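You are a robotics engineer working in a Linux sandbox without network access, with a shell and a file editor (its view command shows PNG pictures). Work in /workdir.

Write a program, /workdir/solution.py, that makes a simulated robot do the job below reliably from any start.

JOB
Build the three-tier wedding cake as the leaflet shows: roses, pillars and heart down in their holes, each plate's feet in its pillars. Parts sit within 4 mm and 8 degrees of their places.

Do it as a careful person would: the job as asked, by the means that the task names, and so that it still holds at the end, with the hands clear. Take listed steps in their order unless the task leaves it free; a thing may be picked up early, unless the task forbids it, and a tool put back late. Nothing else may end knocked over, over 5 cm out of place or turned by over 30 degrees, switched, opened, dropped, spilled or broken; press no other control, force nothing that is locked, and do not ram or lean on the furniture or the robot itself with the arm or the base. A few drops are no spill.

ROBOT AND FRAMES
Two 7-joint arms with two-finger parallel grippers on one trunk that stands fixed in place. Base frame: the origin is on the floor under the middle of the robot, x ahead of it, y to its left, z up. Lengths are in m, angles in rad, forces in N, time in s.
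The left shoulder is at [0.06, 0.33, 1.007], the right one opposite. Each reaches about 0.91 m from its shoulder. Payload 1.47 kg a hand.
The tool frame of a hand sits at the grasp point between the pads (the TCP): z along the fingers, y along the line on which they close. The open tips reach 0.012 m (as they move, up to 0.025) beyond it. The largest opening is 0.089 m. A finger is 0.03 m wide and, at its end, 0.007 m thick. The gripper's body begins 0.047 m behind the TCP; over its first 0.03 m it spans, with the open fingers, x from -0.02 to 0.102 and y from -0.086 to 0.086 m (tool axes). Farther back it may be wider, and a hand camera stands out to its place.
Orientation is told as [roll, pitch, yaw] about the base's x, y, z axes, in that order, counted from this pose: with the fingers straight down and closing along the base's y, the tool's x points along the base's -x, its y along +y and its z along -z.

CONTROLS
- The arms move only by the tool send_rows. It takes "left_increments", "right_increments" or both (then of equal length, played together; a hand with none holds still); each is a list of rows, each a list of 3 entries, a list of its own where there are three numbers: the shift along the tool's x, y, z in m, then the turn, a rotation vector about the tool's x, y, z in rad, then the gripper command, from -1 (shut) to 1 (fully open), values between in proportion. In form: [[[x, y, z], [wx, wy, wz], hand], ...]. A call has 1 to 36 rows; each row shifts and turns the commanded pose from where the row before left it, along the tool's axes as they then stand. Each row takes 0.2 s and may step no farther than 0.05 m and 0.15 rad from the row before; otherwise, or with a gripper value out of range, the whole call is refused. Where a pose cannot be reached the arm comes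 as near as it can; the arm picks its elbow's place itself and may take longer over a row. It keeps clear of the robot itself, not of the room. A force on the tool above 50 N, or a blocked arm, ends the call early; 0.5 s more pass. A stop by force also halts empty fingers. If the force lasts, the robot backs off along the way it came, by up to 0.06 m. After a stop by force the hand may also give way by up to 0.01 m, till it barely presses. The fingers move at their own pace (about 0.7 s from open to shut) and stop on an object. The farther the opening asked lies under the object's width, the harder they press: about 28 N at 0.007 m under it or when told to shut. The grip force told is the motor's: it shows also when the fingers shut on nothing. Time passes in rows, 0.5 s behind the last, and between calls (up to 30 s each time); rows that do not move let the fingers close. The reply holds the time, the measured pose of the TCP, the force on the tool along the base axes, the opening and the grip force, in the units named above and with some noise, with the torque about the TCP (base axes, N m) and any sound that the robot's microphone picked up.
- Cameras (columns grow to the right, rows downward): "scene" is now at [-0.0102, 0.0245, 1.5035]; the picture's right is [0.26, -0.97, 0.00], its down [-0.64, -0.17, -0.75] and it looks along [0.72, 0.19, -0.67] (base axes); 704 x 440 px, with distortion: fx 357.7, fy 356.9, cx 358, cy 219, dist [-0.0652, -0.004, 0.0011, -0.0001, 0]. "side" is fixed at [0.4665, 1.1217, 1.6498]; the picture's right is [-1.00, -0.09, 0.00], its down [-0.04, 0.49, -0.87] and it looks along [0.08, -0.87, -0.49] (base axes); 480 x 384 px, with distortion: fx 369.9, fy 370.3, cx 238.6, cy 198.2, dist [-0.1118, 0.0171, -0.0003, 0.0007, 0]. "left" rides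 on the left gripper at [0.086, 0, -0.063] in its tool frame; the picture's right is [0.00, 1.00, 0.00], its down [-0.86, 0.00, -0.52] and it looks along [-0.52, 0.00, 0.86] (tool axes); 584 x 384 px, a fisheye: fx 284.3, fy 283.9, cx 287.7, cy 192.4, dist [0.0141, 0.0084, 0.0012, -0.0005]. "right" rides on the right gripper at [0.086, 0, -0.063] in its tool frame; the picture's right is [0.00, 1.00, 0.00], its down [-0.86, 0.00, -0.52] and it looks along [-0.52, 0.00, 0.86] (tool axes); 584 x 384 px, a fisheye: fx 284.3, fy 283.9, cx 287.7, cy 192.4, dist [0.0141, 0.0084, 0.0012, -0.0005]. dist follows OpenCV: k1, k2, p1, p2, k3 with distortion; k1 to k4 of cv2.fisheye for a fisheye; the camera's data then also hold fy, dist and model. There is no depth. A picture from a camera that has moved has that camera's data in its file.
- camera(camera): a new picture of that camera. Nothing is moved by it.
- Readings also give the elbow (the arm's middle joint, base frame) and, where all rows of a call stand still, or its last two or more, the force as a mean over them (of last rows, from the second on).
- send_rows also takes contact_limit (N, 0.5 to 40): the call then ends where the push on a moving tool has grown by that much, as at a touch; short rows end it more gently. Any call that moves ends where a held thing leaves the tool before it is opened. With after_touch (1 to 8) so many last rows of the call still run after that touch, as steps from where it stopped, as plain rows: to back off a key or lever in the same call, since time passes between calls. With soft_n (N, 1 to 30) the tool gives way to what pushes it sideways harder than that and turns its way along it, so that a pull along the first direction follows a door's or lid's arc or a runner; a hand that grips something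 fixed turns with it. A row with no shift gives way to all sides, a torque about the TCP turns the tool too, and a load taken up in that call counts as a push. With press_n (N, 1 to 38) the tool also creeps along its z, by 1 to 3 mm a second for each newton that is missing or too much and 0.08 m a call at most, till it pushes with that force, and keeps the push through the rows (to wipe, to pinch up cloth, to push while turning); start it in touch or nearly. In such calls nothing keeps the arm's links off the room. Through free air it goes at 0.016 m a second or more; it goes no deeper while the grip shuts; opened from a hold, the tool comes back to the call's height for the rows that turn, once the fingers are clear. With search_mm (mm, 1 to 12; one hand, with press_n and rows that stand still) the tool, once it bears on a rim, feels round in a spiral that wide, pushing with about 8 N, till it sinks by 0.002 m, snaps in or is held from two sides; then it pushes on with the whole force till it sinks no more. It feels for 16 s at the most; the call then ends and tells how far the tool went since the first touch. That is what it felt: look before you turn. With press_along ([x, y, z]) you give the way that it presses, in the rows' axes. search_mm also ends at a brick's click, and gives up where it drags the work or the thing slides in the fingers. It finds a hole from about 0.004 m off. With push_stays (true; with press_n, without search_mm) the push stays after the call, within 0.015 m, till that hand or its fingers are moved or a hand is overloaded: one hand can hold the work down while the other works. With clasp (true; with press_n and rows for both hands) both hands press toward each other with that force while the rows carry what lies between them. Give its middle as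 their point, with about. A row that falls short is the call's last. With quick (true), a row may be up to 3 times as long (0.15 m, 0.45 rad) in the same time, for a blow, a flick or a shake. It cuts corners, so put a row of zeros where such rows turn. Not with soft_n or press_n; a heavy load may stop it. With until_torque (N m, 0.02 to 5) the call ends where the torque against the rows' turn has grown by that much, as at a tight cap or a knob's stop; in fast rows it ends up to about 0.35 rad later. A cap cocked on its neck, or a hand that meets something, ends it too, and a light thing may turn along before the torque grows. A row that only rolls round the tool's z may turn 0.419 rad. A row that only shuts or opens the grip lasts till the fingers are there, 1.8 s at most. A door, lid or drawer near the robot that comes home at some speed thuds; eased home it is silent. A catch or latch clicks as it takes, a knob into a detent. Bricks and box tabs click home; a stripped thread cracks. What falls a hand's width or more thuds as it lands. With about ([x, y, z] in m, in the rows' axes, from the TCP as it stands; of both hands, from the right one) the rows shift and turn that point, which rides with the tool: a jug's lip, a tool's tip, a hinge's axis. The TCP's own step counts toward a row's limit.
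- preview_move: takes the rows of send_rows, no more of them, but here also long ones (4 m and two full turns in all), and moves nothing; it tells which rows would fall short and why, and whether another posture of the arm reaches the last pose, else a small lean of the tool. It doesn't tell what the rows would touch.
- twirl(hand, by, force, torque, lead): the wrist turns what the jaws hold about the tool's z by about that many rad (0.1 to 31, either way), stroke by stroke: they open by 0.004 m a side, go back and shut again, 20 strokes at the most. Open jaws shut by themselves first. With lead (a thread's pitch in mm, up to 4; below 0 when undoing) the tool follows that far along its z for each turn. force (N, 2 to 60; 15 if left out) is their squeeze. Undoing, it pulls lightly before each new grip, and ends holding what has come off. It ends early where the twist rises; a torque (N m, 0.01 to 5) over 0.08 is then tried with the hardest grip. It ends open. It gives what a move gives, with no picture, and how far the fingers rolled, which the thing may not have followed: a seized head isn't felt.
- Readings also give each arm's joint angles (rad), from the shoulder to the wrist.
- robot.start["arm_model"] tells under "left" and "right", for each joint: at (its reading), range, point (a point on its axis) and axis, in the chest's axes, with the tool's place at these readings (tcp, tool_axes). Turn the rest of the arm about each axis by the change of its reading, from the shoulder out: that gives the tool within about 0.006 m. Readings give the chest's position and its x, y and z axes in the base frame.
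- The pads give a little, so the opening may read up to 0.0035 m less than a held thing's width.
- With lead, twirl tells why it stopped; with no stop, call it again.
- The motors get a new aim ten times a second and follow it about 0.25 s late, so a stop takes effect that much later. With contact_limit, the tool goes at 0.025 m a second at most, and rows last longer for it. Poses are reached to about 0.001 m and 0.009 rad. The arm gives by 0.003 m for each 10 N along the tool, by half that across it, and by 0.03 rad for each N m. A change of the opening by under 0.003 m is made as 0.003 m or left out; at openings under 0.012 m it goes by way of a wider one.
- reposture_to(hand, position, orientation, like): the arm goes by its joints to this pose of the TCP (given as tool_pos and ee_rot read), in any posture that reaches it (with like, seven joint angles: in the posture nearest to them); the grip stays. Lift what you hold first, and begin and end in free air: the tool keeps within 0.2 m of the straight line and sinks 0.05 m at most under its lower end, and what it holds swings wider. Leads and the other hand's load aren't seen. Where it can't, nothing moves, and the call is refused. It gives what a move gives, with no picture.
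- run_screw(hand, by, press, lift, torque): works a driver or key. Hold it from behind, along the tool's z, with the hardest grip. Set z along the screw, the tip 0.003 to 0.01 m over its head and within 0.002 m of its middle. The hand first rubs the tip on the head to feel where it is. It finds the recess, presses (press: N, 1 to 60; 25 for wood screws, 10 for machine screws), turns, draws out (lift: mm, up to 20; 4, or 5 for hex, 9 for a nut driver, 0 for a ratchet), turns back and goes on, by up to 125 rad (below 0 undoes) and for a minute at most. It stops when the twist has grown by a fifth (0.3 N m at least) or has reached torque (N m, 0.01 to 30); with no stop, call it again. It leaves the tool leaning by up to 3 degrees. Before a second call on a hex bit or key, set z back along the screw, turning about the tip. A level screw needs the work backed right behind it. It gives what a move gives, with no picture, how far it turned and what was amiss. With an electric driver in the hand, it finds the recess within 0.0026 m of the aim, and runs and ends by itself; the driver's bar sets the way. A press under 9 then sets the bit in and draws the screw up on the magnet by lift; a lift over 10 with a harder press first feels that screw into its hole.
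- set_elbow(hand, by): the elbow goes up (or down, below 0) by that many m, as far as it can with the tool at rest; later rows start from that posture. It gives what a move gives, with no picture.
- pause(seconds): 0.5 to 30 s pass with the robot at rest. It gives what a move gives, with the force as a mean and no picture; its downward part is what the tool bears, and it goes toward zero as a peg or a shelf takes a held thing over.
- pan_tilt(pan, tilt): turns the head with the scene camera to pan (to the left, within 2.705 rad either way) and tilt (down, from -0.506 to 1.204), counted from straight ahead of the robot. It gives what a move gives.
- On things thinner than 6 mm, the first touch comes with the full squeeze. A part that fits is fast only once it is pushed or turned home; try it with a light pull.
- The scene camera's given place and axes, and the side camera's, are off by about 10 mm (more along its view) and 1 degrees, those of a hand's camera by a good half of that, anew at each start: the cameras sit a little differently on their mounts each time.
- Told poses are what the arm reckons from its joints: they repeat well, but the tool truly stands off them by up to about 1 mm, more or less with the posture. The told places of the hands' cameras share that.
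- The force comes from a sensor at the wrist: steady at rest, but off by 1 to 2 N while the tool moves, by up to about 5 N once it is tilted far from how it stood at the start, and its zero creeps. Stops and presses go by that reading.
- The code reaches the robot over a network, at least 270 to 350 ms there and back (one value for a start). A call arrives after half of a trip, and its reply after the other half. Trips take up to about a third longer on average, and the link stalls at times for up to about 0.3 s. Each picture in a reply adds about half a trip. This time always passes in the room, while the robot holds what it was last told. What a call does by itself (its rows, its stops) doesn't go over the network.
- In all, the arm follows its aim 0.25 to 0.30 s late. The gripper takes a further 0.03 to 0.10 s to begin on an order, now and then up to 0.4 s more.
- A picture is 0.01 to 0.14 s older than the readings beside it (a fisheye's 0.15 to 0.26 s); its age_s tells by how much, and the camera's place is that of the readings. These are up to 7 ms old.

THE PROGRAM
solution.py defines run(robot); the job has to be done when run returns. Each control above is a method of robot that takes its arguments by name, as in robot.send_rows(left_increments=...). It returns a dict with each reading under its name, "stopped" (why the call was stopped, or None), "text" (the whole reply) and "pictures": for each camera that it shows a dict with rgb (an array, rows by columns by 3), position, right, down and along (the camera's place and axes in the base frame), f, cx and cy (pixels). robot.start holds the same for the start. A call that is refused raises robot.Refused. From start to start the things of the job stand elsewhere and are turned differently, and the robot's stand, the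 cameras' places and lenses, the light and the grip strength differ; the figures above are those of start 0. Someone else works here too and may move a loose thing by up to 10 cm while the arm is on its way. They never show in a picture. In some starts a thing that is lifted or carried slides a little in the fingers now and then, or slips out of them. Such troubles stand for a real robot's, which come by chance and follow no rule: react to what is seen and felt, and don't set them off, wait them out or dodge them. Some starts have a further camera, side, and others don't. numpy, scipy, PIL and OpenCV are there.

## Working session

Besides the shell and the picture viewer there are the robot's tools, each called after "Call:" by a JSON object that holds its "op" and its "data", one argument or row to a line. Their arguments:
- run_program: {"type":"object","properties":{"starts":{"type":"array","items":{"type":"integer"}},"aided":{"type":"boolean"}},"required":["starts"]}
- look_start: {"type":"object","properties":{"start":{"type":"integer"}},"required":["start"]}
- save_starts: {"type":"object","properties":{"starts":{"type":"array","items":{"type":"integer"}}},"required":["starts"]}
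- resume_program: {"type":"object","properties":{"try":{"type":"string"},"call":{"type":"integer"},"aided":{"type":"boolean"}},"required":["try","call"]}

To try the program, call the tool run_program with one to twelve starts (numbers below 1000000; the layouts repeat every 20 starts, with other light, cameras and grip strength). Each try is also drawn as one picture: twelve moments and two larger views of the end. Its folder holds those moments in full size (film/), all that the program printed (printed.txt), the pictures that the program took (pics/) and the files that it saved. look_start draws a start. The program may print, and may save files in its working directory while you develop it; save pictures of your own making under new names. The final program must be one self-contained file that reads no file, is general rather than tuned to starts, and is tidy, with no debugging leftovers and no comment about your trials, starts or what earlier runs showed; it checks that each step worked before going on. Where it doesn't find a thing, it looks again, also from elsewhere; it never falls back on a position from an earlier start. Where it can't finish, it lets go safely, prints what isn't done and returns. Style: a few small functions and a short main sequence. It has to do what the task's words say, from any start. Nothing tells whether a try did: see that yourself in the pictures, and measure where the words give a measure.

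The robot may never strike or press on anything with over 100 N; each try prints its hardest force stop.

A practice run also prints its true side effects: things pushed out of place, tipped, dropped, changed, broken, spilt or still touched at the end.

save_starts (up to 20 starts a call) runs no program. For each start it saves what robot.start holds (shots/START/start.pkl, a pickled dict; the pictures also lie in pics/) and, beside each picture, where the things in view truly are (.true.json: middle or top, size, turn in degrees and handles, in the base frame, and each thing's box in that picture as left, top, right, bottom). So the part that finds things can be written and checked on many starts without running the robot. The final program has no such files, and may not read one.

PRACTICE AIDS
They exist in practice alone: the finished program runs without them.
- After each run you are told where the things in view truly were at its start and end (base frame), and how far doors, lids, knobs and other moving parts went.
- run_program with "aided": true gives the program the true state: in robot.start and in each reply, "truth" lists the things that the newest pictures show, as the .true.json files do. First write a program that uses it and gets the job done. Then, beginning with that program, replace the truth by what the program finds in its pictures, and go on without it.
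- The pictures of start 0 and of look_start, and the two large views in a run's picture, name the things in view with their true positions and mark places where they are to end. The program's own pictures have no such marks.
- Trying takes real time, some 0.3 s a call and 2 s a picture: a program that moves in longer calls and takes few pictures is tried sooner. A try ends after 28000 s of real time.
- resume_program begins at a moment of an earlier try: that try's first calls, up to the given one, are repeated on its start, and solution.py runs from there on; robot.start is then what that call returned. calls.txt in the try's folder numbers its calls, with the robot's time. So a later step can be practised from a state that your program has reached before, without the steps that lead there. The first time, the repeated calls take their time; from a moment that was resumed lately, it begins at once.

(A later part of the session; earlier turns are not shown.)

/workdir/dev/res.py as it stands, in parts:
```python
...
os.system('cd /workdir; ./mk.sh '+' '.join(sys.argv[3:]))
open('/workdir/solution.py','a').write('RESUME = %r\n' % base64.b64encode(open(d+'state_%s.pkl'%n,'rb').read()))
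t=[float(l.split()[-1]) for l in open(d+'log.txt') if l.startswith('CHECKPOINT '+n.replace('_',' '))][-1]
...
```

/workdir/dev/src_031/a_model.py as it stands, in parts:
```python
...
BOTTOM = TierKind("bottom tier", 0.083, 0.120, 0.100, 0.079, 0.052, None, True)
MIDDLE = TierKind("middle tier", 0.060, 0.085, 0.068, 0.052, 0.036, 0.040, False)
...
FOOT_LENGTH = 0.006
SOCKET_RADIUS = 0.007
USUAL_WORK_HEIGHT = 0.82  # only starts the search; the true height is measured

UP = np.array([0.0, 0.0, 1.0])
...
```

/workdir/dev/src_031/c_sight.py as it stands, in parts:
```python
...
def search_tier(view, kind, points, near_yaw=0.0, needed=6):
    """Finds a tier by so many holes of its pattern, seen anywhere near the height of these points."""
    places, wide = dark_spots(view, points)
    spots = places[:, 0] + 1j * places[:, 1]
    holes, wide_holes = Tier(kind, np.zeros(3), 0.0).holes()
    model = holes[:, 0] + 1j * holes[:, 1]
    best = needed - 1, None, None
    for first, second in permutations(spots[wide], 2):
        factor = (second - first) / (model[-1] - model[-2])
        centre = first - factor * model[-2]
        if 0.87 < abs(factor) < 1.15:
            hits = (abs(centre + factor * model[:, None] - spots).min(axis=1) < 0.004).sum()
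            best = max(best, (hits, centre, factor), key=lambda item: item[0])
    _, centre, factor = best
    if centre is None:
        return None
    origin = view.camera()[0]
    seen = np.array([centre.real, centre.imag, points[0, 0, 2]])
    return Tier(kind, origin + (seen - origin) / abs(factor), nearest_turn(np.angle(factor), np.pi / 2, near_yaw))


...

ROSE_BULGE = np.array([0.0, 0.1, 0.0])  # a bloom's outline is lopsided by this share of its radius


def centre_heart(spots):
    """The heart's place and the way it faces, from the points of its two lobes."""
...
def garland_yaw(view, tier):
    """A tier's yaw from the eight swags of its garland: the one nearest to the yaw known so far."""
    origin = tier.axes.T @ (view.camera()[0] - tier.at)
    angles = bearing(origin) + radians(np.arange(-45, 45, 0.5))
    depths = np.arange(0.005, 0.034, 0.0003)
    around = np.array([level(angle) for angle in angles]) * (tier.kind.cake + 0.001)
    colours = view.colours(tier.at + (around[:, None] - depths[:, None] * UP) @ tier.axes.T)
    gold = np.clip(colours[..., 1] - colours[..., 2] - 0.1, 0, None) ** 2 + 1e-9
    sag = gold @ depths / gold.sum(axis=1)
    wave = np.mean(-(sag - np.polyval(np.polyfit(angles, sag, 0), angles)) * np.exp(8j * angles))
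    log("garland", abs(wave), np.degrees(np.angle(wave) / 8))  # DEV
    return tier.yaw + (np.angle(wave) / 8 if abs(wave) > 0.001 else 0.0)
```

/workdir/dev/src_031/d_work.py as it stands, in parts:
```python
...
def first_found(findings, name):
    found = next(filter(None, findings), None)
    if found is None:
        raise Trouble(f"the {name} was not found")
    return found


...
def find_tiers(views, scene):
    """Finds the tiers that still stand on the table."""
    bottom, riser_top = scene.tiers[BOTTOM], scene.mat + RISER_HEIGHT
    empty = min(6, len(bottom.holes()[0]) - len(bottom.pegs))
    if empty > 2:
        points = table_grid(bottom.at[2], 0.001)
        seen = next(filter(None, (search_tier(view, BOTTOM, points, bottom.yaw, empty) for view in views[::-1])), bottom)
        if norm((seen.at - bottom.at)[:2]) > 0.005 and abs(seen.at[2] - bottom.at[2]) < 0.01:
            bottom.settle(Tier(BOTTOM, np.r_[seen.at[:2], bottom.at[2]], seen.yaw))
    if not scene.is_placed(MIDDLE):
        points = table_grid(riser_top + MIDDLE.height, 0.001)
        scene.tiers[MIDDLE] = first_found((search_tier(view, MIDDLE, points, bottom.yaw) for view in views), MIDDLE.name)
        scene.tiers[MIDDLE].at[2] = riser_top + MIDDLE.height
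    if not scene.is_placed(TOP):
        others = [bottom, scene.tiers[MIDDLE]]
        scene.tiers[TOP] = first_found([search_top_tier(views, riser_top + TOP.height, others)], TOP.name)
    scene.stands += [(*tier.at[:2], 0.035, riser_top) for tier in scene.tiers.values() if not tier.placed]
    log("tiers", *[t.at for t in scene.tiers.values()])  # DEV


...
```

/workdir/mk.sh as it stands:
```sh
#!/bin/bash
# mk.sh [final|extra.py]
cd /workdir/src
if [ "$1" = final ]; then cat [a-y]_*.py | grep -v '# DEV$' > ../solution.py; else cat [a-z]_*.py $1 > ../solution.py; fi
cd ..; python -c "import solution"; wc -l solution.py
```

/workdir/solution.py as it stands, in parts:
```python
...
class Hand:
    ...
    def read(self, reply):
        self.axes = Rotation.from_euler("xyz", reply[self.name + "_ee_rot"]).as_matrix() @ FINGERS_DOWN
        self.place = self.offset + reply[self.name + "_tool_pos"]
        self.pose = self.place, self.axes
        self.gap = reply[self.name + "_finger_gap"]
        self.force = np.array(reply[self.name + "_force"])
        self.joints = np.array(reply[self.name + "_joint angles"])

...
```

```bash
cd /workdir && python - <<'E'
def sub(p, *pairs):
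    s=open(p).read()
    for a,b in pairs:
        assert s.count(a)==1,(p,a)
        s=s.replace(a,b)
    open(p,'w').write(s)
sub('src/c_sight.py',
 ('np.mean(-(sag - np.polyval(np.polyfit(angles, sag, 0), angles)) * np.exp(8j * angles))','np.mean((sag.mean() - sag) * np.exp(8j * angles))'),
 ('''ROSE_BULGE = np.array([0.0, 0.1, 0.0])  # a bloom's outline is lopsided by this share of its radius


''',''))
sub('src/a_model.py',
 ('SOCKET_RADIUS = 0.007\n','SOCKET_RADIUS = 0.007\nROSE_BULGE = np.array([0.0, 0.1, 0.0])  # a bloom\'s outline is lopsided by this share of its radius\n'))
sub('src/d_work.py',
 ('''        seen = next(filter(None, (search_tier(view, BOTTOM, points, bottom.yaw, empty) for view in views[::-1])), bottom)
''','''        findings = (search_tier(view, BOTTOM, points, bottom.yaw, empty) for view in views[::-1])
        seen = next(filter(None, findings), bottom)
'''),
 ('''        scene.tiers[MIDDLE] = first_found((search_tier(view, MIDDLE, points, bottom.yaw) for view in views), MIDDLE.name)
''','''        findings = (search_tier(view, MIDDLE, points, bottom.yaw) for view in views)
        scene.tiers[MIDDLE] = first_found(findings, MIDDLE.name)
'''))
E
./mk.sh final; python - <<'E'
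import ast,re,builtins
s=open('/workdir/solution.py').read(); t=ast.parse(s)
names=[n.id for n in ast.walk(t) if isinstance(n,ast.Name) and isinstance(n.ctx,ast.Load)]+[n.attr for n in ast.walk(t) if isinstance(n,ast.Attribute) and isinstance(n.ctx,ast.Load)]
defs=[n.name for n in ast.walk(t) if isinstance(n,(ast.FunctionDef,ast.ClassDef))]+[(a.asname or a.name) for n in ast.walk(t) if isinstance(n,(ast.Import,ast.ImportFrom)) for a in n.names]
stores=[n.id for n in ast.walk(t) if isinstance(n,ast.Name) and isinstance(n.ctx,ast.Store)]+[n.attr for n in ast.walk(t) if isinstance(n,ast.Attribute) and isinstance(n.ctx,ast.Store)]
args=[n.arg for n in ast.walk(t) if isinstance(n,ast.arg)]+[n.name for n in ast.walk(t) if isinstance(n,ast.ExceptHandler) and n.name]
print('unused',sorted(set(defs+stores)-set(names)))
loads={n.id for n in ast.walk(t) if isinstance(n,ast.Name) and isinstance(n.ctx,ast.Load)}
print('undefined',sorted(loads-set(defs+stores+args)-set(dir(builtins))))
for f in ast.walk(t):
    if isinstance(f,ast.FunctionDef):
        L={n.id for n in ast.walk(f) if isinstance(n,ast.Name) and isinstance(n.ctx,ast.Load)}
        S={n.id for n in ast.walk(f) if isinstance(n,ast.Name) and isinstance(n.ctx,ast.Store)}|{a.arg for a in f.args.args}
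        if S-L-{'_','self'}: print(f.name,'unused locals',S-L)
print('long',[i for i,l in enumerate(s.split('\n'),1) if len(l)>120],'blank3',s.count('\n\n\n\n'),repr(s[-60:]), 'open(' in s)
E
tail -46 solution.py
```

```text
1197 solution.py
unused ['_', '__init__', 'run', 'wide_holes']
undefined []
search_tier unused locals {'_', 'wide_holes'}
long [] blank3 0 'nally:\n            withdraw(robot, hands)\n    report(scene)\n' False


# ---------------------------------------------------------------- the job

ATTEMPTS = 6


def build(hands, scene):
    """The leaflet's steps in their order. Steps that are done already are passed over."""
    bottom, middle, top = (scene.tiers[kind] for kind in (BOTTOM, MIDDLE, TOP))
    fill_holes(hands, bottom, {0: RED, 1: PINK, 2: PINK, 3: PINK, 4: PINK})
    fill_holes(hands, bottom, dict.fromkeys(range(5, 9), LONG))
    place_tier(hands, middle, bottom, LONG)
    fill_holes(hands, middle, dict.fromkeys(range(4), YELLOW))
    fill_holes(hands, middle, dict.fromkeys(range(4, 8), SHORT))
    place_tier(hands, top, middle, SHORT)
    fill_holes(hands, top, {0: HEART})


def withdraw(robot, hands):
    """Opens the fingers a little and takes both hands away."""
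    for hand in hands:
        with suppress(Trouble, robot.Refused):
            hand.release(max(hand.opening, hand.gap + 0.01))
            hand.rest(back_out=0.04)


def report(scene):
    undone = [f"{scene.left_over(kind)} x {kind.name}" for kind in PEG_KINDS if scene.left_over(kind)]
    undone += [kind.name for kind in (MIDDLE, TOP) if not scene.is_placed(kind)]
    print("Not in place: " + ", ".join(undone) if undone else "The cake is built.")


def run(robot):
    scene = Scene()
    hands = [Hand(robot, name, scene) for name in ("left", "right")]
    for attempt in range(ATTEMPTS):
        try:
            survey(hands, scene, attempt)
            build(hands, scene)
            break
        except (Trouble, robot.Refused) as trouble:
            print("Trouble:", trouble)
        finally:
            withdraw(robot, hands)
    report(scene)
```

```bash
cd /workdir && sed -i 's/    holes, wide_holes = Tier(kind, np.zeros(3), 0.0).holes()/    holes = Tier(kind, np.zeros(3), 0.0).holes()[0]/' src/c_sight.py && ./mk.sh final && cp solution.py dev/final_a.py && md5sum solution.py
```

```text
1197 solution.py
83eefe57e8d4de407ca77748c4e88081  solution.py
```

Call:
{"op": "run_program", "data": {
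  "starts": [4100,17321,250442,88883,731904,6125,40206,999107,512348,3029]
}}

```text
start 4100: the program ran to its end; ended at 746 s after 425 calls; force stops 0; side effects: none; picture: runs/037_start4100/film.png
truly, at the start (base frame, m): bottom cake tier middle [0.777, 0.056, 0.779], turned -90.0 degrees; pink sugar rose middle [0.626, -0.348, 0.762], turned -90.0 degrees; pink sugar rose middle [0.626, -0.288, 0.762], turned -90.0 degrees; pink sugar rose middle [0.626, -0.228, 0.762], turned -90.0 degrees; pink sugar rose middle [0.627, -0.168, 0.762], turned -90.0 degrees; large red sugar rose middle [0.627, -0.108, 0.765], turned -90.0 degrees; long pillar middle [0.683, 0.232, 0.783], turned -90.0 degrees; long pillar middle [0.683, 0.294, 0.783], turned -90.0 degrees; long pillar middle [0.683, 0.356, 0.783], turned -90.0 degrees; long pillar middle [0.683, 0.418, 0.783], turned -90.0 degrees; middle cake tier middle [0.823, 0.321, 0.79], turned -90.0 degrees; small yellow sugar rose middle [0.696, -0.348, 0.76], turned -90.0 degrees; small yellow sugar rose middle [0.696, -0.288, 0.76], turned -90.0 degrees; small yellow sugar rose middle [0.696, -0.228, 0.76], turned -90.0 degrees; small yellow sugar rose middle [0.697, -0.168, 0.76], turned -90.0 degrees; short pillar middle [0.618, 0.232, 0.773], turned -90.0 degrees
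truly, at the end (base frame, m): bottom cake tier middle [0.777, 0.056, 0.779], turned -90.0 degrees; pink sugar rose middle [0.698, 0.057, 0.822], turned -57.0 degrees; pink sugar rose middle [0.778, -0.022, 0.822], turned -72.0 degrees; pink sugar rose middle [0.778, 0.136, 0.822], turned -68.0 degrees; pink sugar rose middle [0.857, 0.057, 0.822], turned -80.0 degrees; large red sugar rose middle [0.778, 0.056, 0.825], turned -83.0 degrees; long pillar middle [0.814, 0.019, 0.843], turned -103.0 degrees; long pillar middle [0.815, 0.094, 0.843], turned -99.0 degrees; long pillar middle [0.741, 0.019, 0.843], turned -117.0 degrees; long pillar middle [0.741, 0.093, 0.843], turned -118.0 degrees; middle cake tier middle [0.778, 0.056, 0.913], turned -90.0 degrees; small yellow sugar rose middle [0.726, 0.056, 0.945], turned -58.0 degrees; small yellow sugar rose middle [0.778, 0.005, 0.945], turned -69.0 degrees; small yellow sugar rose middle [0.777, 0.109, 0.945], turned -68.0 degrees; short pillar middle [0.804, 0.031, 0.958], turned -84.0 degrees; short pillar middle [0.804, 0.082, 0.958], turned -104.0 degrees
The cake is built.

start 17321: the program ran to its end; ended at 749 s after 426 calls; force stops 0; side effects: none; picture: runs/037_start17321/film.png
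truly, at the start (base frame, m): bottom cake tier middle [0.775, 0.032, 0.779], turned -91.0 degrees; pink sugar rose middle [0.619, -0.371, 0.762], turned -91.0 degrees; pink sugar rose middle [0.62, -0.311, 0.762], turned -91.0 degrees; pink sugar rose middle [0.621, -0.251, 0.762], turned -91.0 degrees; pink sugar rose middle [0.622, -0.191, 0.762], turned -91.0 degrees; large red sugar rose middle [0.623, -0.131, 0.765], turned -91.0 degrees; long pillar middle [0.682, 0.208, 0.783], turned -91.0 degrees; long pillar middle [0.683, 0.27, 0.783], turned -91.0 degrees; long pillar middle [0.684, 0.332, 0.783], turned -91.0 degrees; long pillar middle [0.684, 0.394, 0.783], turned -91.0 degrees; middle cake tier middle [0.823, 0.296, 0.79], turned -91.0 degrees; small yellow sugar rose middle [0.689, -0.372, 0.76], turned -91.0 degrees; small yellow sugar rose middle [0.69, -0.312, 0.76], turned -91.0 degrees; small yellow sugar rose middle [0.691, -0.252, 0.76], turned -91.0 degrees; small yellow sugar rose middle [0.692, -0.192, 0.76], turned -91.0 degrees; short pillar middle [0.617, 0.209, 0.773], turned -91.0 degrees
truly, at the end (base frame, m): bottom cake tier middle [0.775, 0.032, 0.779], turned -91.0 degrees; pink sugar rose middle [0.696, 0.033, 0.822], turned -57.0 degrees; pink sugar rose middle [0.774, -0.048, 0.822], turned -71.0 degrees; pink sugar rose middle [0.776, 0.11, 0.822], turned -68.0 degrees; pink sugar rose middle [0.854, 0.031, 0.822], turned -86.0 degrees; large red sugar rose middle [0.775, 0.032, 0.825], turned -82.0 degrees; long pillar middle [0.811, -0.006, 0.843], turned -104.0 degrees; long pillar middle [0.812, 0.068, 0.843], turned -111.0 degrees; long pillar middle [0.738, -0.005, 0.843], turned -117.0 degrees; long pillar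 middle [0.739, 0.069, 0.843], turned -118.0 degrees; middle cake tier middle [0.775, 0.031, 0.913], turned -91.0 degrees; small yellow sugar rose middle [0.723, 0.032, 0.945], turned -58.0 degrees; small yellow sugar rose middle [0.775, -0.021, 0.945], turned -69.0 degrees; small yellow sugar rose middle [0.777, 0.082, 0.945], turned -69.0 degrees; short pillar middle [0.8, 0.005, 0.958], turned -76.0 degrees; short pillar middle [0.801, 0.056, 0.958], turned -81.0 degrees
The cake is built.

start 250442: the program ran to its end; ended at 784 s after 444 calls; force stops 0; side effects: none; picture: runs/037_start250442/film.png
truly, at the start (base frame, m): bottom cake tier middle [0.784, 0.051, 0.779], turned -88.0 degrees; pink sugar rose middle [0.645, -0.358, 0.762], turned -88.0 degrees; pink sugar rose middle [0.644, -0.298, 0.762], turned -88.0 degrees; pink sugar rose middle [0.642, -0.238, 0.762], turned -88.0 degrees; pink sugar rose middle [0.64, -0.178, 0.762], turned -88.0 degrees; large red sugar rose middle [0.639, -0.118, 0.765], turned -88.0 degrees; long pillar middle [0.684, 0.223, 0.783], turned -88.0 degrees; long pillar middle [0.682, 0.285, 0.783], turned -88.0 degrees; long pillar middle [0.68, 0.347, 0.783], turned -88.0 degrees; long pillar middle [0.679, 0.409, 0.783], turned -88.0 degrees; middle cake tier middle [0.821, 0.317, 0.79], turned -88.0 degrees; small yellow sugar rose middle [0.715, -0.356, 0.76], turned -88.0 degrees; small yellow sugar rose middle [0.714, -0.296, 0.76], turned -88.0 degrees; small yellow sugar rose middle [0.712, -0.236, 0.76], turned -88.0 degrees; small yellow sugar rose middle [0.71, -0.176, 0.76], turned -88.0 degrees; short pillar middle [0.619, 0.221, 0.773], turned -88.0 degrees
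truly, at the end (base frame, m): bottom cake tier middle [0.784, 0.051, 0.779], turned -88.0 degrees; pink sugar rose middle [0.705, 0.049, 0.822], turned -56.0 degrees; pink sugar rose middle [0.787, -0.027, 0.822], turned -69.0 degrees; pink sugar rose middle [0.782, 0.13, 0.822], turned -66.0 degrees; pink sugar rose middle [0.863, 0.054, 0.822], turned -78.0 degrees; large red sugar rose middle [0.783, 0.051, 0.825], turned -80.0 degrees; long pillar middle [0.822, 0.016, 0.843], turned -100.0 degrees; long pillar middle [0.82, 0.089, 0.843], turned -108.0 degrees; long pillar middle [0.749, 0.013, 0.843], turned -114.0 degrees; long pillar middle [0.746, 0.087, 0.843], turned -116.0 degrees; middle cake tier middle [0.785, 0.052, 0.913], turned -88.0 degrees; small yellow sugar rose middle [0.733, 0.05, 0.945], turned -56.0 degrees; small yellow sugar rose middle [0.787, -0.001, 0.945], turned -70.0 degrees; small yellow sugar rose middle [0.783, 0.104, 0.945], turned -69.0 degrees; short pillar middle [0.812, 0.027, 0.958], turned -87.0 degrees; short pillar middle [0.81, 0.078, 0.958], turned -94.0 degrees
The cake is built.

start 88883: the program ran to its end; ended at 957 s after 563 calls; force stops 0; side effects: none; picture: runs/037_start88883/film.png
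truly, at the start (base frame, m): bottom cake tier middle [0.776, 0.03, 0.779], turned -92.0 degrees; pink sugar rose middle [0.614, -0.37, 0.762], turned -92.0 degrees; pink sugar rose middle [0.615, -0.31, 0.762], turned -92.0 degrees; pink sugar rose middle [0.617, -0.25, 0.762], turned -92.0 degrees; pink sugar rose middle [0.619, -0.19, 0.762], turned -92.0 degrees; large red sugar rose middle [0.621, -0.13, 0.765], turned -92.0 degrees; long pillar middle [0.686, 0.208, 0.783], turned -92.0 degrees; long pillar middle [0.688, 0.27, 0.783], turned -92.0 degrees; long pillar middle [0.69, 0.332, 0.783], turned -92.0 degrees; long pillar middle [0.692, 0.394, 0.783], turned -92.0 degrees; middle cake tier middle [0.829, 0.294, 0.79], turned -92.0 degrees; small yellow sugar rose middle [0.684, -0.372, 0.76], turned -92.0 degrees; small yellow sugar rose middle [0.685, -0.312, 0.76], turned -92.0 degrees; small yellow sugar rose middle [0.687, -0.252, 0.76], turned -92.0 degrees; small yellow sugar rose middle [0.689, -0.192, 0.76], turned -92.0 degrees; short pillar middle [0.621, 0.21, 0.773], turned -92.0 degrees
truly, at the end (base frame, m): bottom cake tier middle [0.766, 0.029, 0.779], turned -93.0 degrees; pink sugar rose middle [0.688, 0.033, 0.822], turned -59.0 degrees; pink sugar rose middle [0.762, -0.05, 0.822], turned -73.0 degrees; pink sugar rose middle [0.771, 0.108, 0.822], turned -70.0 degrees; pink sugar rose middle [0.845, 0.025, 0.822], turned -83.0 degrees; large red sugar rose middle [0.766, 0.028, 0.825], turned -86.0 degrees; long pillar middle [0.801, -0.01, 0.843], turned -105.0 degrees; long pillar middle [0.805, 0.064, 0.843], turned -100.0 degrees; long pillar middle [0.728, -0.006, 0.843], turned -124.0 degrees; long pillar middle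 [0.731, 0.067, 0.843], turned -125.0 degrees; middle cake tier middle [0.766, 0.028, 0.913], turned -93.0 degrees; small yellow sugar rose middle [0.715, 0.031, 0.945], turned -61.0 degrees; small yellow sugar rose middle [0.764, -0.023, 0.945], turned -72.0 degrees; small yellow sugar rose middle [0.769, 0.081, 0.945], turned -71.0 degrees; small yellow sugar rose middle [0.818, 0.026, 0.945], turned -92.0 degrees; short pillar middle [0.79, 0.001, 0.958], turned -85.0 degrees
Trouble: the right arm did not arrive (stopped in row 8 (right hand): the held thing left the tool; the commanded pose is now the measured one)
Trouble: the right arm did not arrive (stopped in row 1 (right hand): the arm was blocked; the commanded pose is now the measured one)
Trouble: the top tier was not found
Trouble: the top tier was not found
Trouble: the top tier was not found
Trouble: the top tier was not found
Not in place: 1 x heart, top tier

start 731904: the program ran to its end; ended at 748 s after 428 calls; force stops 0; side effects: none; picture: runs/037_start731904/film.png
truly, at the start (base frame, m): bottom cake tier middle [0.777, 0.035, 0.779], turned -90.0 degrees; pink sugar rose middle [0.627, -0.37, 0.762], turned -90.0 degrees; pink sugar rose middle [0.627, -0.31, 0.762], turned -90.0 degrees; pink sugar rose middle [0.627, -0.25, 0.762], turned -90.0 degrees; pink sugar rose middle [0.627, -0.19, 0.762], turned -90.0 degrees; large red sugar rose middle [0.627, -0.13, 0.765], turned -90.0 degrees; long pillar middle [0.682, 0.21, 0.783], turned -90.0 degrees; long pillar middle [0.682, 0.272, 0.783], turned -90.0 degrees; long pillar middle [0.682, 0.334, 0.783], turned -90.0 degrees; long pillar middle [0.682, 0.396, 0.783], turned -90.0 degrees; middle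 cake tier middle [0.822, 0.3, 0.79], turned -90.0 degrees; small yellow sugar rose middle [0.697, -0.37, 0.76], turned -90.0 degrees; small yellow sugar rose middle [0.697, -0.31, 0.76], turned -90.0 degrees; small yellow sugar rose middle [0.697, -0.25, 0.76], turned -90.0 degrees; small yellow sugar rose middle [0.697, -0.19, 0.76], turned -90.0 degrees; short pillar middle [0.617, 0.21, 0.773], turned -90.0 degrees
truly, at the end (base frame, m): bottom cake tier middle [0.777, 0.035, 0.779], turned -90.0 degrees; pink sugar rose middle [0.698, 0.034, 0.822], turned -56.0 degrees; pink sugar rose middle [0.777, -0.044, 0.822], turned -70.0 degrees; pink sugar rose middle [0.777, 0.114, 0.822], turned -67.0 degrees; pink sugar rose middle [0.857, 0.034, 0.822], turned -79.0 degrees; large red sugar rose middle [0.777, 0.035, 0.825], turned -82.0 degrees; long pillar middle [0.814, -0.002, 0.843], turned -115.0 degrees; long pillar middle [0.814, 0.072, 0.843], turned -110.0 degrees; long pillar middle [0.74, -0.002, 0.843], turned -117.0 degrees; long pillar middle [0.741, 0.072, 0.843], turned -117.0 degrees; middle cake tier middle [0.777, 0.036, 0.913], turned -90.0 degrees; small yellow sugar rose middle [0.724, 0.036, 0.945], turned -57.0 degrees; small yellow sugar rose middle [0.777, -0.016, 0.945], turned -67.0 degrees; small yellow sugar rose middle [0.777, 0.087, 0.945], turned -66.0 degrees; short pillar middle [0.802, 0.011, 0.958], turned -75.0 degrees; short pillar middle [0.803, 0.061, 0.958], turned -95.0 degrees
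The cake is built.

start 6125: the program ran to its end; ended at 743 s after 427 calls; force stops 0; side effects: none; picture: runs/037_start6125/film.png
truly, at the start (base frame, m): bottom cake tier middle [0.777, 0.035, 0.779], turned -90.0 degrees; pink sugar rose middle [0.627, -0.37, 0.762], turned -90.0 degrees; pink sugar rose middle [0.627, -0.31, 0.762], turned -90.0 degrees; pink sugar rose middle [0.627, -0.25, 0.762], turned -90.0 degrees; pink sugar rose middle [0.627, -0.19, 0.762], turned -90.0 degrees; large red sugar rose middle [0.627, -0.13, 0.765], turned -90.0 degrees; long pillar middle [0.682, 0.21, 0.783], turned -90.0 degrees; long pillar middle [0.682, 0.272, 0.783], turned -90.0 degrees; long pillar middle [0.682, 0.334, 0.783], turned -90.0 degrees; long pillar middle [0.682, 0.396, 0.783], turned -90.0 degrees; middle cake tier middle [0.822, 0.3, 0.79], turned -90.0 degrees; small yellow sugar rose middle [0.697, -0.37, 0.76], turned -90.0 degrees; small yellow sugar rose middle [0.697, -0.31, 0.76], turned -90.0 degrees; small yellow sugar rose middle [0.697, -0.25, 0.76], turned -90.0 degrees; small yellow sugar rose middle [0.697, -0.19, 0.76], turned -90.0 degrees; short pillar middle [0.617, 0.21, 0.773], turned -90.0 degrees
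truly, at the end (base frame, m): bottom cake tier middle [0.777, 0.035, 0.779], turned -90.0 degrees; pink sugar rose middle [0.698, 0.035, 0.822], turned -57.0 degrees; pink sugar rose middle [0.778, -0.044, 0.822], turned -70.0 degrees; pink sugar rose middle [0.778, 0.114, 0.822], turned -67.0 degrees; pink sugar rose middle [0.856, 0.035, 0.822], turned -80.0 degrees; large red sugar rose middle [0.778, 0.035, 0.825], turned -82.0 degrees; long pillar middle [0.814, -0.003, 0.843], turned -115.0 degrees; long pillar middle [0.814, 0.072, 0.843], turned -110.0 degrees; long pillar middle [0.741, -0.002, 0.843], turned -116.0 degrees; long pillar middle [0.741, 0.072, 0.843], turned -117.0 degrees; middle cake tier middle [0.778, 0.035, 0.913], turned -90.0 degrees; small yellow sugar rose middle [0.725, 0.035, 0.945], turned -58.0 degrees; small yellow sugar rose middle [0.778, -0.017, 0.945], turned -68.0 degrees; small yellow sugar rose middle [0.777, 0.087, 0.945], turned -67.0 degrees; short pillar middle [0.804, 0.009, 0.958], turned -76.0 degrees; short pillar middle [0.804, 0.06, 0.958], turned -97.0 degrees
The cake is built.

start 40206: the program ran to its end; ended at 749 s after 425 calls; force stops 0; side effects: none; picture: runs/037_start40206/film.png
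truly, at the start (base frame, m): bottom cake tier middle [0.777, 0.03, 0.779], turned -89.0 degrees; pink sugar rose middle [0.631, -0.376, 0.762], turned -89.0 degrees; pink sugar rose middle [0.631, -0.316, 0.762], turned -89.0 degrees; pink sugar rose middle [0.63, -0.256, 0.762], turned -89.0 degrees; pink sugar rose middle [0.63, -0.196, 0.762], turned -89.0 degrees; large red sugar rose middle [0.629, -0.136, 0.765], turned -89.0 degrees; long pillar middle [0.681, 0.205, 0.783], turned -89.0 degrees; long pillar middle [0.68, 0.267, 0.783], turned -89.0 degrees; long pillar middle [0.68, 0.329, 0.783], turned -89.0 degrees; long pillar middle [0.679, 0.391, 0.783], turned -89.0 degrees; middle cake tier middle [0.82, 0.296, 0.79], turned -89.0 degrees; small yellow sugar rose middle [0.701, -0.375, 0.76], turned -89.0 degrees; small yellow sugar rose middle [0.701, -0.315, 0.76], turned -89.0 degrees; small yellow sugar rose middle [0.7, -0.255, 0.76], turned -89.0 degrees; small yellow sugar rose middle [0.7, -0.195, 0.76], turned -89.0 degrees; short pillar middle [0.616, 0.204, 0.773], turned -89.0 degrees
truly, at the end (base frame, m): bottom cake tier middle [0.777, 0.03, 0.779], turned -89.0 degrees; pink sugar rose middle [0.699, 0.03, 0.822], turned -55.0 degrees; pink sugar rose middle [0.778, -0.048, 0.822], turned -69.0 degrees; pink sugar rose middle [0.776, 0.11, 0.822], turned -66.0 degrees; pink sugar rose middle [0.857, 0.032, 0.822], turned -79.0 degrees; large red sugar rose middle [0.778, 0.031, 0.825], turned -81.0 degrees; long pillar middle [0.815, -0.006, 0.843], turned -115.0 degrees; long pillar middle [0.814, 0.068, 0.843], turned -102.0 degrees; long pillar middle [0.741, -0.007, 0.843], turned -116.0 degrees; long pillar middle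 [0.741, 0.067, 0.843], turned -117.0 degrees; middle cake tier middle [0.778, 0.03, 0.913], turned -90.0 degrees; small yellow sugar rose middle [0.726, 0.03, 0.945], turned -57.0 degrees; small yellow sugar rose middle [0.778, -0.021, 0.945], turned -68.0 degrees; small yellow sugar rose middle [0.777, 0.081, 0.945], turned -67.0 degrees; small yellow sugar rose middle [0.831, 0.031, 0.945], turned -95.0 degrees; short pillar middle [0.804, 0.004, 0.958], turned -88.0 degrees
The cake is built.

start 999107: the program ran to its end; ended at 708 s after 426 calls; force stops 0; side effects: none; picture: runs/037_start999107/film.png
truly, at the start (base frame, m): bottom cake tier middle [0.783, 0.051, 0.779], turned -89.0 degrees; pink sugar rose middle [0.64, -0.357, 0.762], turned -89.0 degrees; pink sugar rose middle [0.639, -0.297, 0.762], turned -89.0 degrees; pink sugar rose middle [0.638, -0.237, 0.762], turned -89.0 degrees; pink sugar rose middle [0.637, -0.177, 0.762], turned -89.0 degrees; large red sugar rose middle [0.636, -0.117, 0.765], turned -89.0 degrees; long pillar middle [0.684, 0.224, 0.783], turned -89.0 degrees; long pillar middle [0.683, 0.286, 0.783], turned -89.0 degrees; long pillar middle [0.682, 0.348, 0.783], turned -89.0 degrees; long pillar middle [0.681, 0.41, 0.783], turned -89.0 degrees; middle cake tier middle [0.822, 0.316, 0.79], turned -89.0 degrees; small yellow sugar rose middle [0.71, -0.356, 0.76], turned -89.0 degrees; small yellow sugar rose middle [0.709, -0.296, 0.76], turned -89.0 degrees; small yellow sugar rose middle [0.708, -0.236, 0.76], turned -89.0 degrees; small yellow sugar rose middle [0.707, -0.176, 0.76], turned -89.0 degrees; short pillar middle [0.619, 0.222, 0.773], turned -89.0 degrees
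truly, at the end (base frame, m): bottom cake tier middle [0.783, 0.051, 0.779], turned -89.0 degrees; pink sugar rose middle [0.703, 0.05, 0.822], turned -55.0 degrees; pink sugar rose middle [0.784, -0.028, 0.822], turned -69.0 degrees; pink sugar rose middle [0.781, 0.13, 0.822], turned -68.0 degrees; pink sugar rose middle [0.862, 0.053, 0.822], turned -79.0 degrees; large red sugar rose middle [0.782, 0.051, 0.825], turned -80.0 degrees; long pillar middle [0.821, 0.015, 0.843], turned -114.0 degrees; long pillar middle [0.819, 0.088, 0.843], turned -109.0 degrees; long pillar middle [0.747, 0.014, 0.843], turned -115.0 degrees; long pillar middle [0.746, 0.087, 0.843], turned -116.0 degrees; middle cake tier middle [0.783, 0.051, 0.913], turned -89.0 degrees; small yellow sugar rose middle [0.731, 0.05, 0.945], turned -56.0 degrees; small yellow sugar rose middle [0.784, -0.001, 0.945], turned -67.0 degrees; small yellow sugar rose middle [0.782, 0.104, 0.945], turned -67.0 degrees; small yellow sugar rose middle [0.835, 0.052, 0.945], turned -88.0 degrees; short pillar middle [0.81, 0.025, 0.958], turned -74.0 degrees
The cake is built.

start 512348: the program ran to its end; ended at 781 s after 429 calls; force stops 0; side effects: none; picture: runs/037_start512348/film.png
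truly, at the start (base frame, m): bottom cake tier middle [0.775, 0.047, 0.779], turned -90.0 degrees; pink sugar rose middle [0.626, -0.358, 0.762], turned -90.0 degrees; pink sugar rose middle [0.626, -0.298, 0.762], turned -90.0 degrees; pink sugar rose middle [0.626, -0.238, 0.762], turned -90.0 degrees; pink sugar rose middle [0.626, -0.178, 0.762], turned -90.0 degrees; large red sugar rose middle [0.625, -0.118, 0.765], turned -90.0 degrees; long pillar middle [0.679, 0.222, 0.783], turned -90.0 degrees; long pillar middle [0.679, 0.284, 0.783], turned -90.0 degrees; long pillar middle [0.679, 0.346, 0.783], turned -90.0 degrees; long pillar middle [0.679, 0.408, 0.783], turned -90.0 degrees; middle cake tier middle [0.819, 0.312, 0.79], turned -90.0 degrees; small yellow sugar rose middle [0.696, -0.358, 0.76], turned -90.0 degrees; small yellow sugar rose middle [0.696, -0.298, 0.76], turned -90.0 degrees; small yellow sugar rose middle [0.696, -0.238, 0.76], turned -90.0 degrees; small yellow sugar rose middle [0.696, -0.178, 0.76], turned -90.0 degrees; short pillar middle [0.614, 0.222, 0.773], turned -90.0 degrees
truly, at the end (base frame, m): bottom cake tier middle [0.775, 0.047, 0.779], turned -90.0 degrees; pink sugar rose middle [0.696, 0.047, 0.822], turned -49.0 degrees; pink sugar rose middle [0.776, -0.031, 0.822], turned -71.0 degrees; pink sugar rose middle [0.775, 0.126, 0.822], turned -67.0 degrees; pink sugar rose middle [0.854, 0.048, 0.822], turned -86.0 degrees; large red sugar rose middle [0.775, 0.048, 0.825], turned -81.0 degrees; long pillar middle [0.812, 0.01, 0.843], turned -115.0 degrees; long pillar middle [0.812, 0.085, 0.843], turned -95.0 degrees; long pillar middle [0.739, 0.011, 0.843], turned -116.0 degrees; long pillar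 middle [0.739, 0.084, 0.843], turned -117.0 degrees; middle cake tier middle [0.776, 0.048, 0.913], turned -90.0 degrees; small yellow sugar rose middle [0.724, 0.048, 0.945], turned -58.0 degrees; small yellow sugar rose middle [0.776, -0.003, 0.945], turned -69.0 degrees; small yellow sugar rose middle [0.776, 0.099, 0.945], turned -70.0 degrees; small yellow sugar rose middle [0.828, 0.048, 0.945], turned -96.0 degrees; short pillar middle [0.801, 0.023, 0.958], turned -65.0 degrees
The cake is built.

start 3029: the program ran to its end; ended at 743 s after 427 calls; force stops 0; side effects: none; picture: runs/037_start3029/film.png
truly, at the start (base frame, m): bottom cake tier middle [0.782, 0.03, 0.779], turned -91.0 degrees; pink sugar rose middle [0.624, -0.372, 0.762], turned -91.0 degrees; pink sugar rose middle [0.625, -0.312, 0.762], turned -91.0 degrees; pink sugar rose middle [0.626, -0.252, 0.762], turned -91.0 degrees; pink sugar rose middle [0.627, -0.192, 0.762], turned -91.0 degrees; large red sugar rose middle [0.629, -0.132, 0.765], turned -91.0 degrees; long pillar middle [0.691, 0.206, 0.783], turned -91.0 degrees; long pillar middle [0.692, 0.268, 0.783], turned -91.0 degrees; long pillar middle [0.693, 0.33, 0.783], turned -91.0 degrees; long pillar middle [0.695, 0.392, 0.783], turned -91.0 degrees; middle cake tier middle [0.833, 0.294, 0.79], turned -91.0 degrees; small yellow sugar rose middle [0.694, -0.374, 0.76], turned -91.0 degrees; small yellow sugar rose middle [0.695, -0.314, 0.76], turned -91.0 degrees; small yellow sugar rose middle [0.696, -0.254, 0.76], turned -91.0 degrees; small yellow sugar rose middle [0.697, -0.194, 0.76], turned -91.0 degrees; short pillar middle [0.626, 0.208, 0.773], turned -91.0 degrees
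truly, at the end (base frame, m): bottom cake tier middle [0.782, 0.03, 0.779], turned -91.0 degrees; pink sugar rose middle [0.704, 0.032, 0.822], turned -58.0 degrees; pink sugar rose middle [0.781, -0.049, 0.822], turned -71.0 degrees; pink sugar rose middle [0.785, 0.109, 0.822], turned -69.0 degrees; pink sugar rose middle [0.861, 0.029, 0.822], turned -81.0 degrees; large red sugar rose middle [0.783, 0.03, 0.825], turned -83.0 degrees; long pillar middle [0.818, -0.008, 0.843], turned -104.0 degrees; long pillar middle [0.82, 0.066, 0.843], turned -110.0 degrees; long pillar middle [0.745, -0.007, 0.843], turned -118.0 degrees; long pillar middle [0.746, 0.067, 0.843], turned -118.0 degrees; middle cake tier middle [0.783, 0.029, 0.913], turned -91.0 degrees; small yellow sugar rose middle [0.731, 0.03, 0.945], turned -59.0 degrees; small yellow sugar rose middle [0.782, -0.022, 0.945], turned -70.0 degrees; small yellow sugar rose middle [0.783, 0.08, 0.945], turned -69.0 degrees; short pillar middle [0.808, 0.003, 0.958], turned -77.0 degrees; short pillar middle [0.809, 0.054, 0.958], turned -98.0 degrees
The cake is built.
```

```bash
cd /workdir && d=runs/037_start88883; ls $d $d/film; sed -n '385,440p' $d/calls.txt | cut -c1-160 | paste - - - ; ls $d/pics | grep png | sed -n '70,110p' | tr '\n' ' '
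```

```text
runs/037_start88883:
calls.txt
film
film.png
pics
printed.txt
solution.py

runs/037_start88883/film:
00_0s.png
01_37s.png
02_76s.png
03_111s.png
04_158s.png
05_226s.png
06_312s.png
07_436s.png
08_602s.png
09_706s.png
10_827s.png
11_957s.png
385 680.7 s send_rows	386 681.1 s camera	387 681.7 s camera
388 683.2 s send_rows	389 685.1 s reposture_to	390 686.7 s reposture_to
391 687.8 s send_rows	392 690.3 s send_rows	393 693.3 s send_rows
394 694.6 s send_rows	395 697.9 s send_rows	396 700.4 s send_rows
397 701.7 s send_rows	398 705.8 s send_rows	399 707.9 s send_rows
400 709.1 s send_rows	401 711.0 s send_rows	402 713.9 s reposture_to
403 715.8 s send_rows	404 717.0 s send_rows	405 719.0 s send_rows
406 720.9 s reposture_to	407 722.8 s reposture_to	408 723.8 s send_rows
409 725.2 s send_rows	410 726.7 s send_rows	411 728.9 s reposture_to
412 730.0 s send_rows	413 730.4 s camera	414 732.9 s reposture_to
415 734.0 s send_rows	416 734.4 s camera	417 736.4 s reposture_to
418 737.5 s send_rows	419 737.9 s camera	420 740.8 s reposture_to
421 742.7 s send_rows	422 744.9 s reposture_to	423 746.0 s send_rows
424 746.4 s camera	425 749.5 s reposture_to	426 750.5 s send_rows
427 751.0 s camera	428 753.5 s reposture_to	429 754.5 s send_rows
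430 754.9 s camera	431 757.5 s reposture_to	432 758.6 s send_rows
433 762.9 s reposture_to	434 764.0 s send_rows	435 766.0 s reposture_to
436 767.1 s send_rows	437 767.5 s camera	438 768.0 s camera
439 769.8 s send_rows	440 772.0 s reposture_to	
377_left.png 380_left.png 387_left.png 393_left.png 397_left.png 404_left.png 410_left.png 415_left.png 422_left.png 428_left.png 436_left.png 437_right.png 464_left.png 467_left.png 470_left.png 476_right.png 479_right.png 482_right.png 489_left.png 490_right.png 517_left.png 520_left.png 523_left.png 529_right.png 532_right.png 535_right.png 544_left.png 547_left.png 550_left.png 555_right.png 559_right.png 562_right.png 571_left.png 574_left.png 577_left.png 582_right.png 585_right.png 588_right.png 598_left.png 601_left.png 604_left.png 
```

View /workdir/runs/037_start88883/film.png

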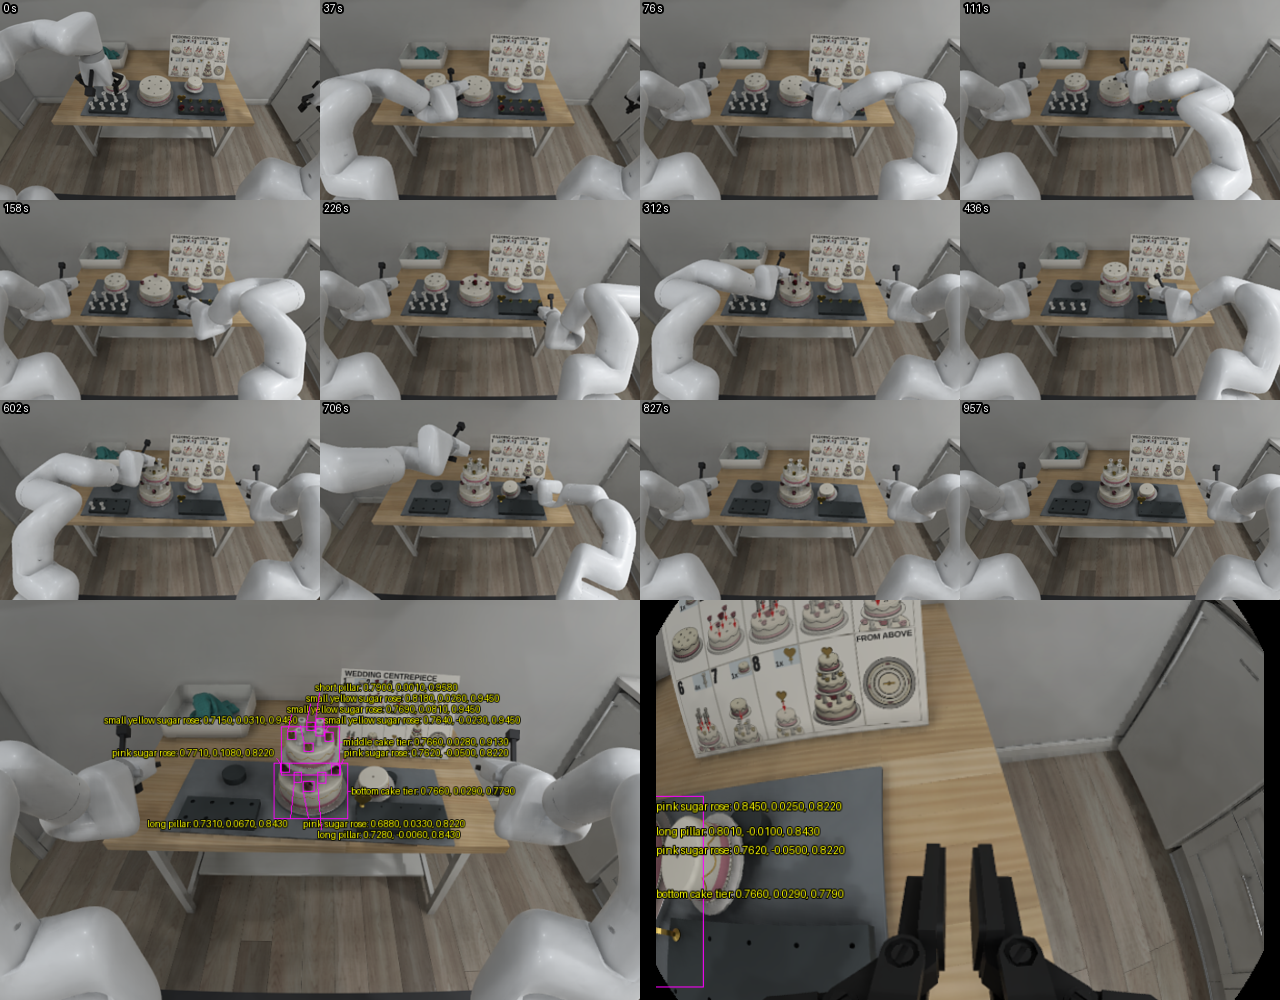

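```bash
cd /workdir && ./mk.sh
```

```text
1271 solution.py
```

Call:
{"op": "run_program", "data": {
  "starts": [88883]
}}

```text
start 88883: the program ran to its end; ended at 794 s after 457 calls; force stops 0; side effects: none; picture: runs/038_start88883/film.png
truly, at the start (base frame, m): bottom cake tier middle [0.776, 0.03, 0.779], turned -92.0 degrees; pink sugar rose middle [0.614, -0.37, 0.762], turned -92.0 degrees; pink sugar rose middle [0.615, -0.31, 0.762], turned -92.0 degrees; pink sugar rose middle [0.617, -0.25, 0.762], turned -92.0 degrees; pink sugar rose middle [0.619, -0.19, 0.762], turned -92.0 degrees; large red sugar rose middle [0.621, -0.13, 0.765], turned -92.0 degrees; long pillar middle [0.686, 0.208, 0.783], turned -92.0 degrees; long pillar middle [0.688, 0.27, 0.783], turned -92.0 degrees; long pillar middle [0.69, 0.332, 0.783], turned -92.0 degrees; long pillar middle [0.692, 0.394, 0.783], turned -92.0 degrees; middle cake tier middle [0.829, 0.294, 0.79], turned -92.0 degrees; small yellow sugar rose middle [0.684, -0.372, 0.76], turned -92.0 degrees; small yellow sugar rose middle [0.685, -0.312, 0.76], turned -92.0 degrees; small yellow sugar rose middle [0.687, -0.252, 0.76], turned -92.0 degrees; small yellow sugar rose middle [0.689, -0.192, 0.76], turned -92.0 degrees; short pillar middle [0.621, 0.21, 0.773], turned -92.0 degrees
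truly, at the end (base frame, m): bottom cake tier middle [0.776, 0.03, 0.779], turned -92.0 degrees; pink sugar rose middle [0.697, 0.032, 0.822], turned -53.0 degrees; pink sugar rose middle [0.773, -0.048, 0.822], turned -77.0 degrees; pink sugar rose middle [0.779, 0.109, 0.822], turned -69.0 degrees; pink sugar rose middle [0.855, 0.028, 0.822], turned -82.0 degrees; large red sugar rose middle [0.777, 0.029, 0.825], turned -85.0 degrees; long pillar middle [0.812, -0.008, 0.843], turned -117.0 degrees; long pillar middle [0.814, 0.066, 0.843], turned -112.0 degrees; long pillar middle [0.739, -0.005, 0.843], turned -119.0 degrees; long pillar middle [0.741, 0.068, 0.843], turned -120.0 degrees; middle cake tier middle [0.776, 0.03, 0.913], turned -92.0 degrees; small yellow sugar rose middle [0.724, 0.032, 0.945], turned -59.0 degrees; small yellow sugar rose middle [0.775, -0.021, 0.945], turned -70.0 degrees; small yellow sugar rose middle [0.778, 0.082, 0.945], turned -70.0 degrees; short pillar middle [0.801, 0.003, 0.958], turned -77.0 degrees; short pillar middle [0.803, 0.054, 0.958], turned -106.0 degrees
The cake is built.
```

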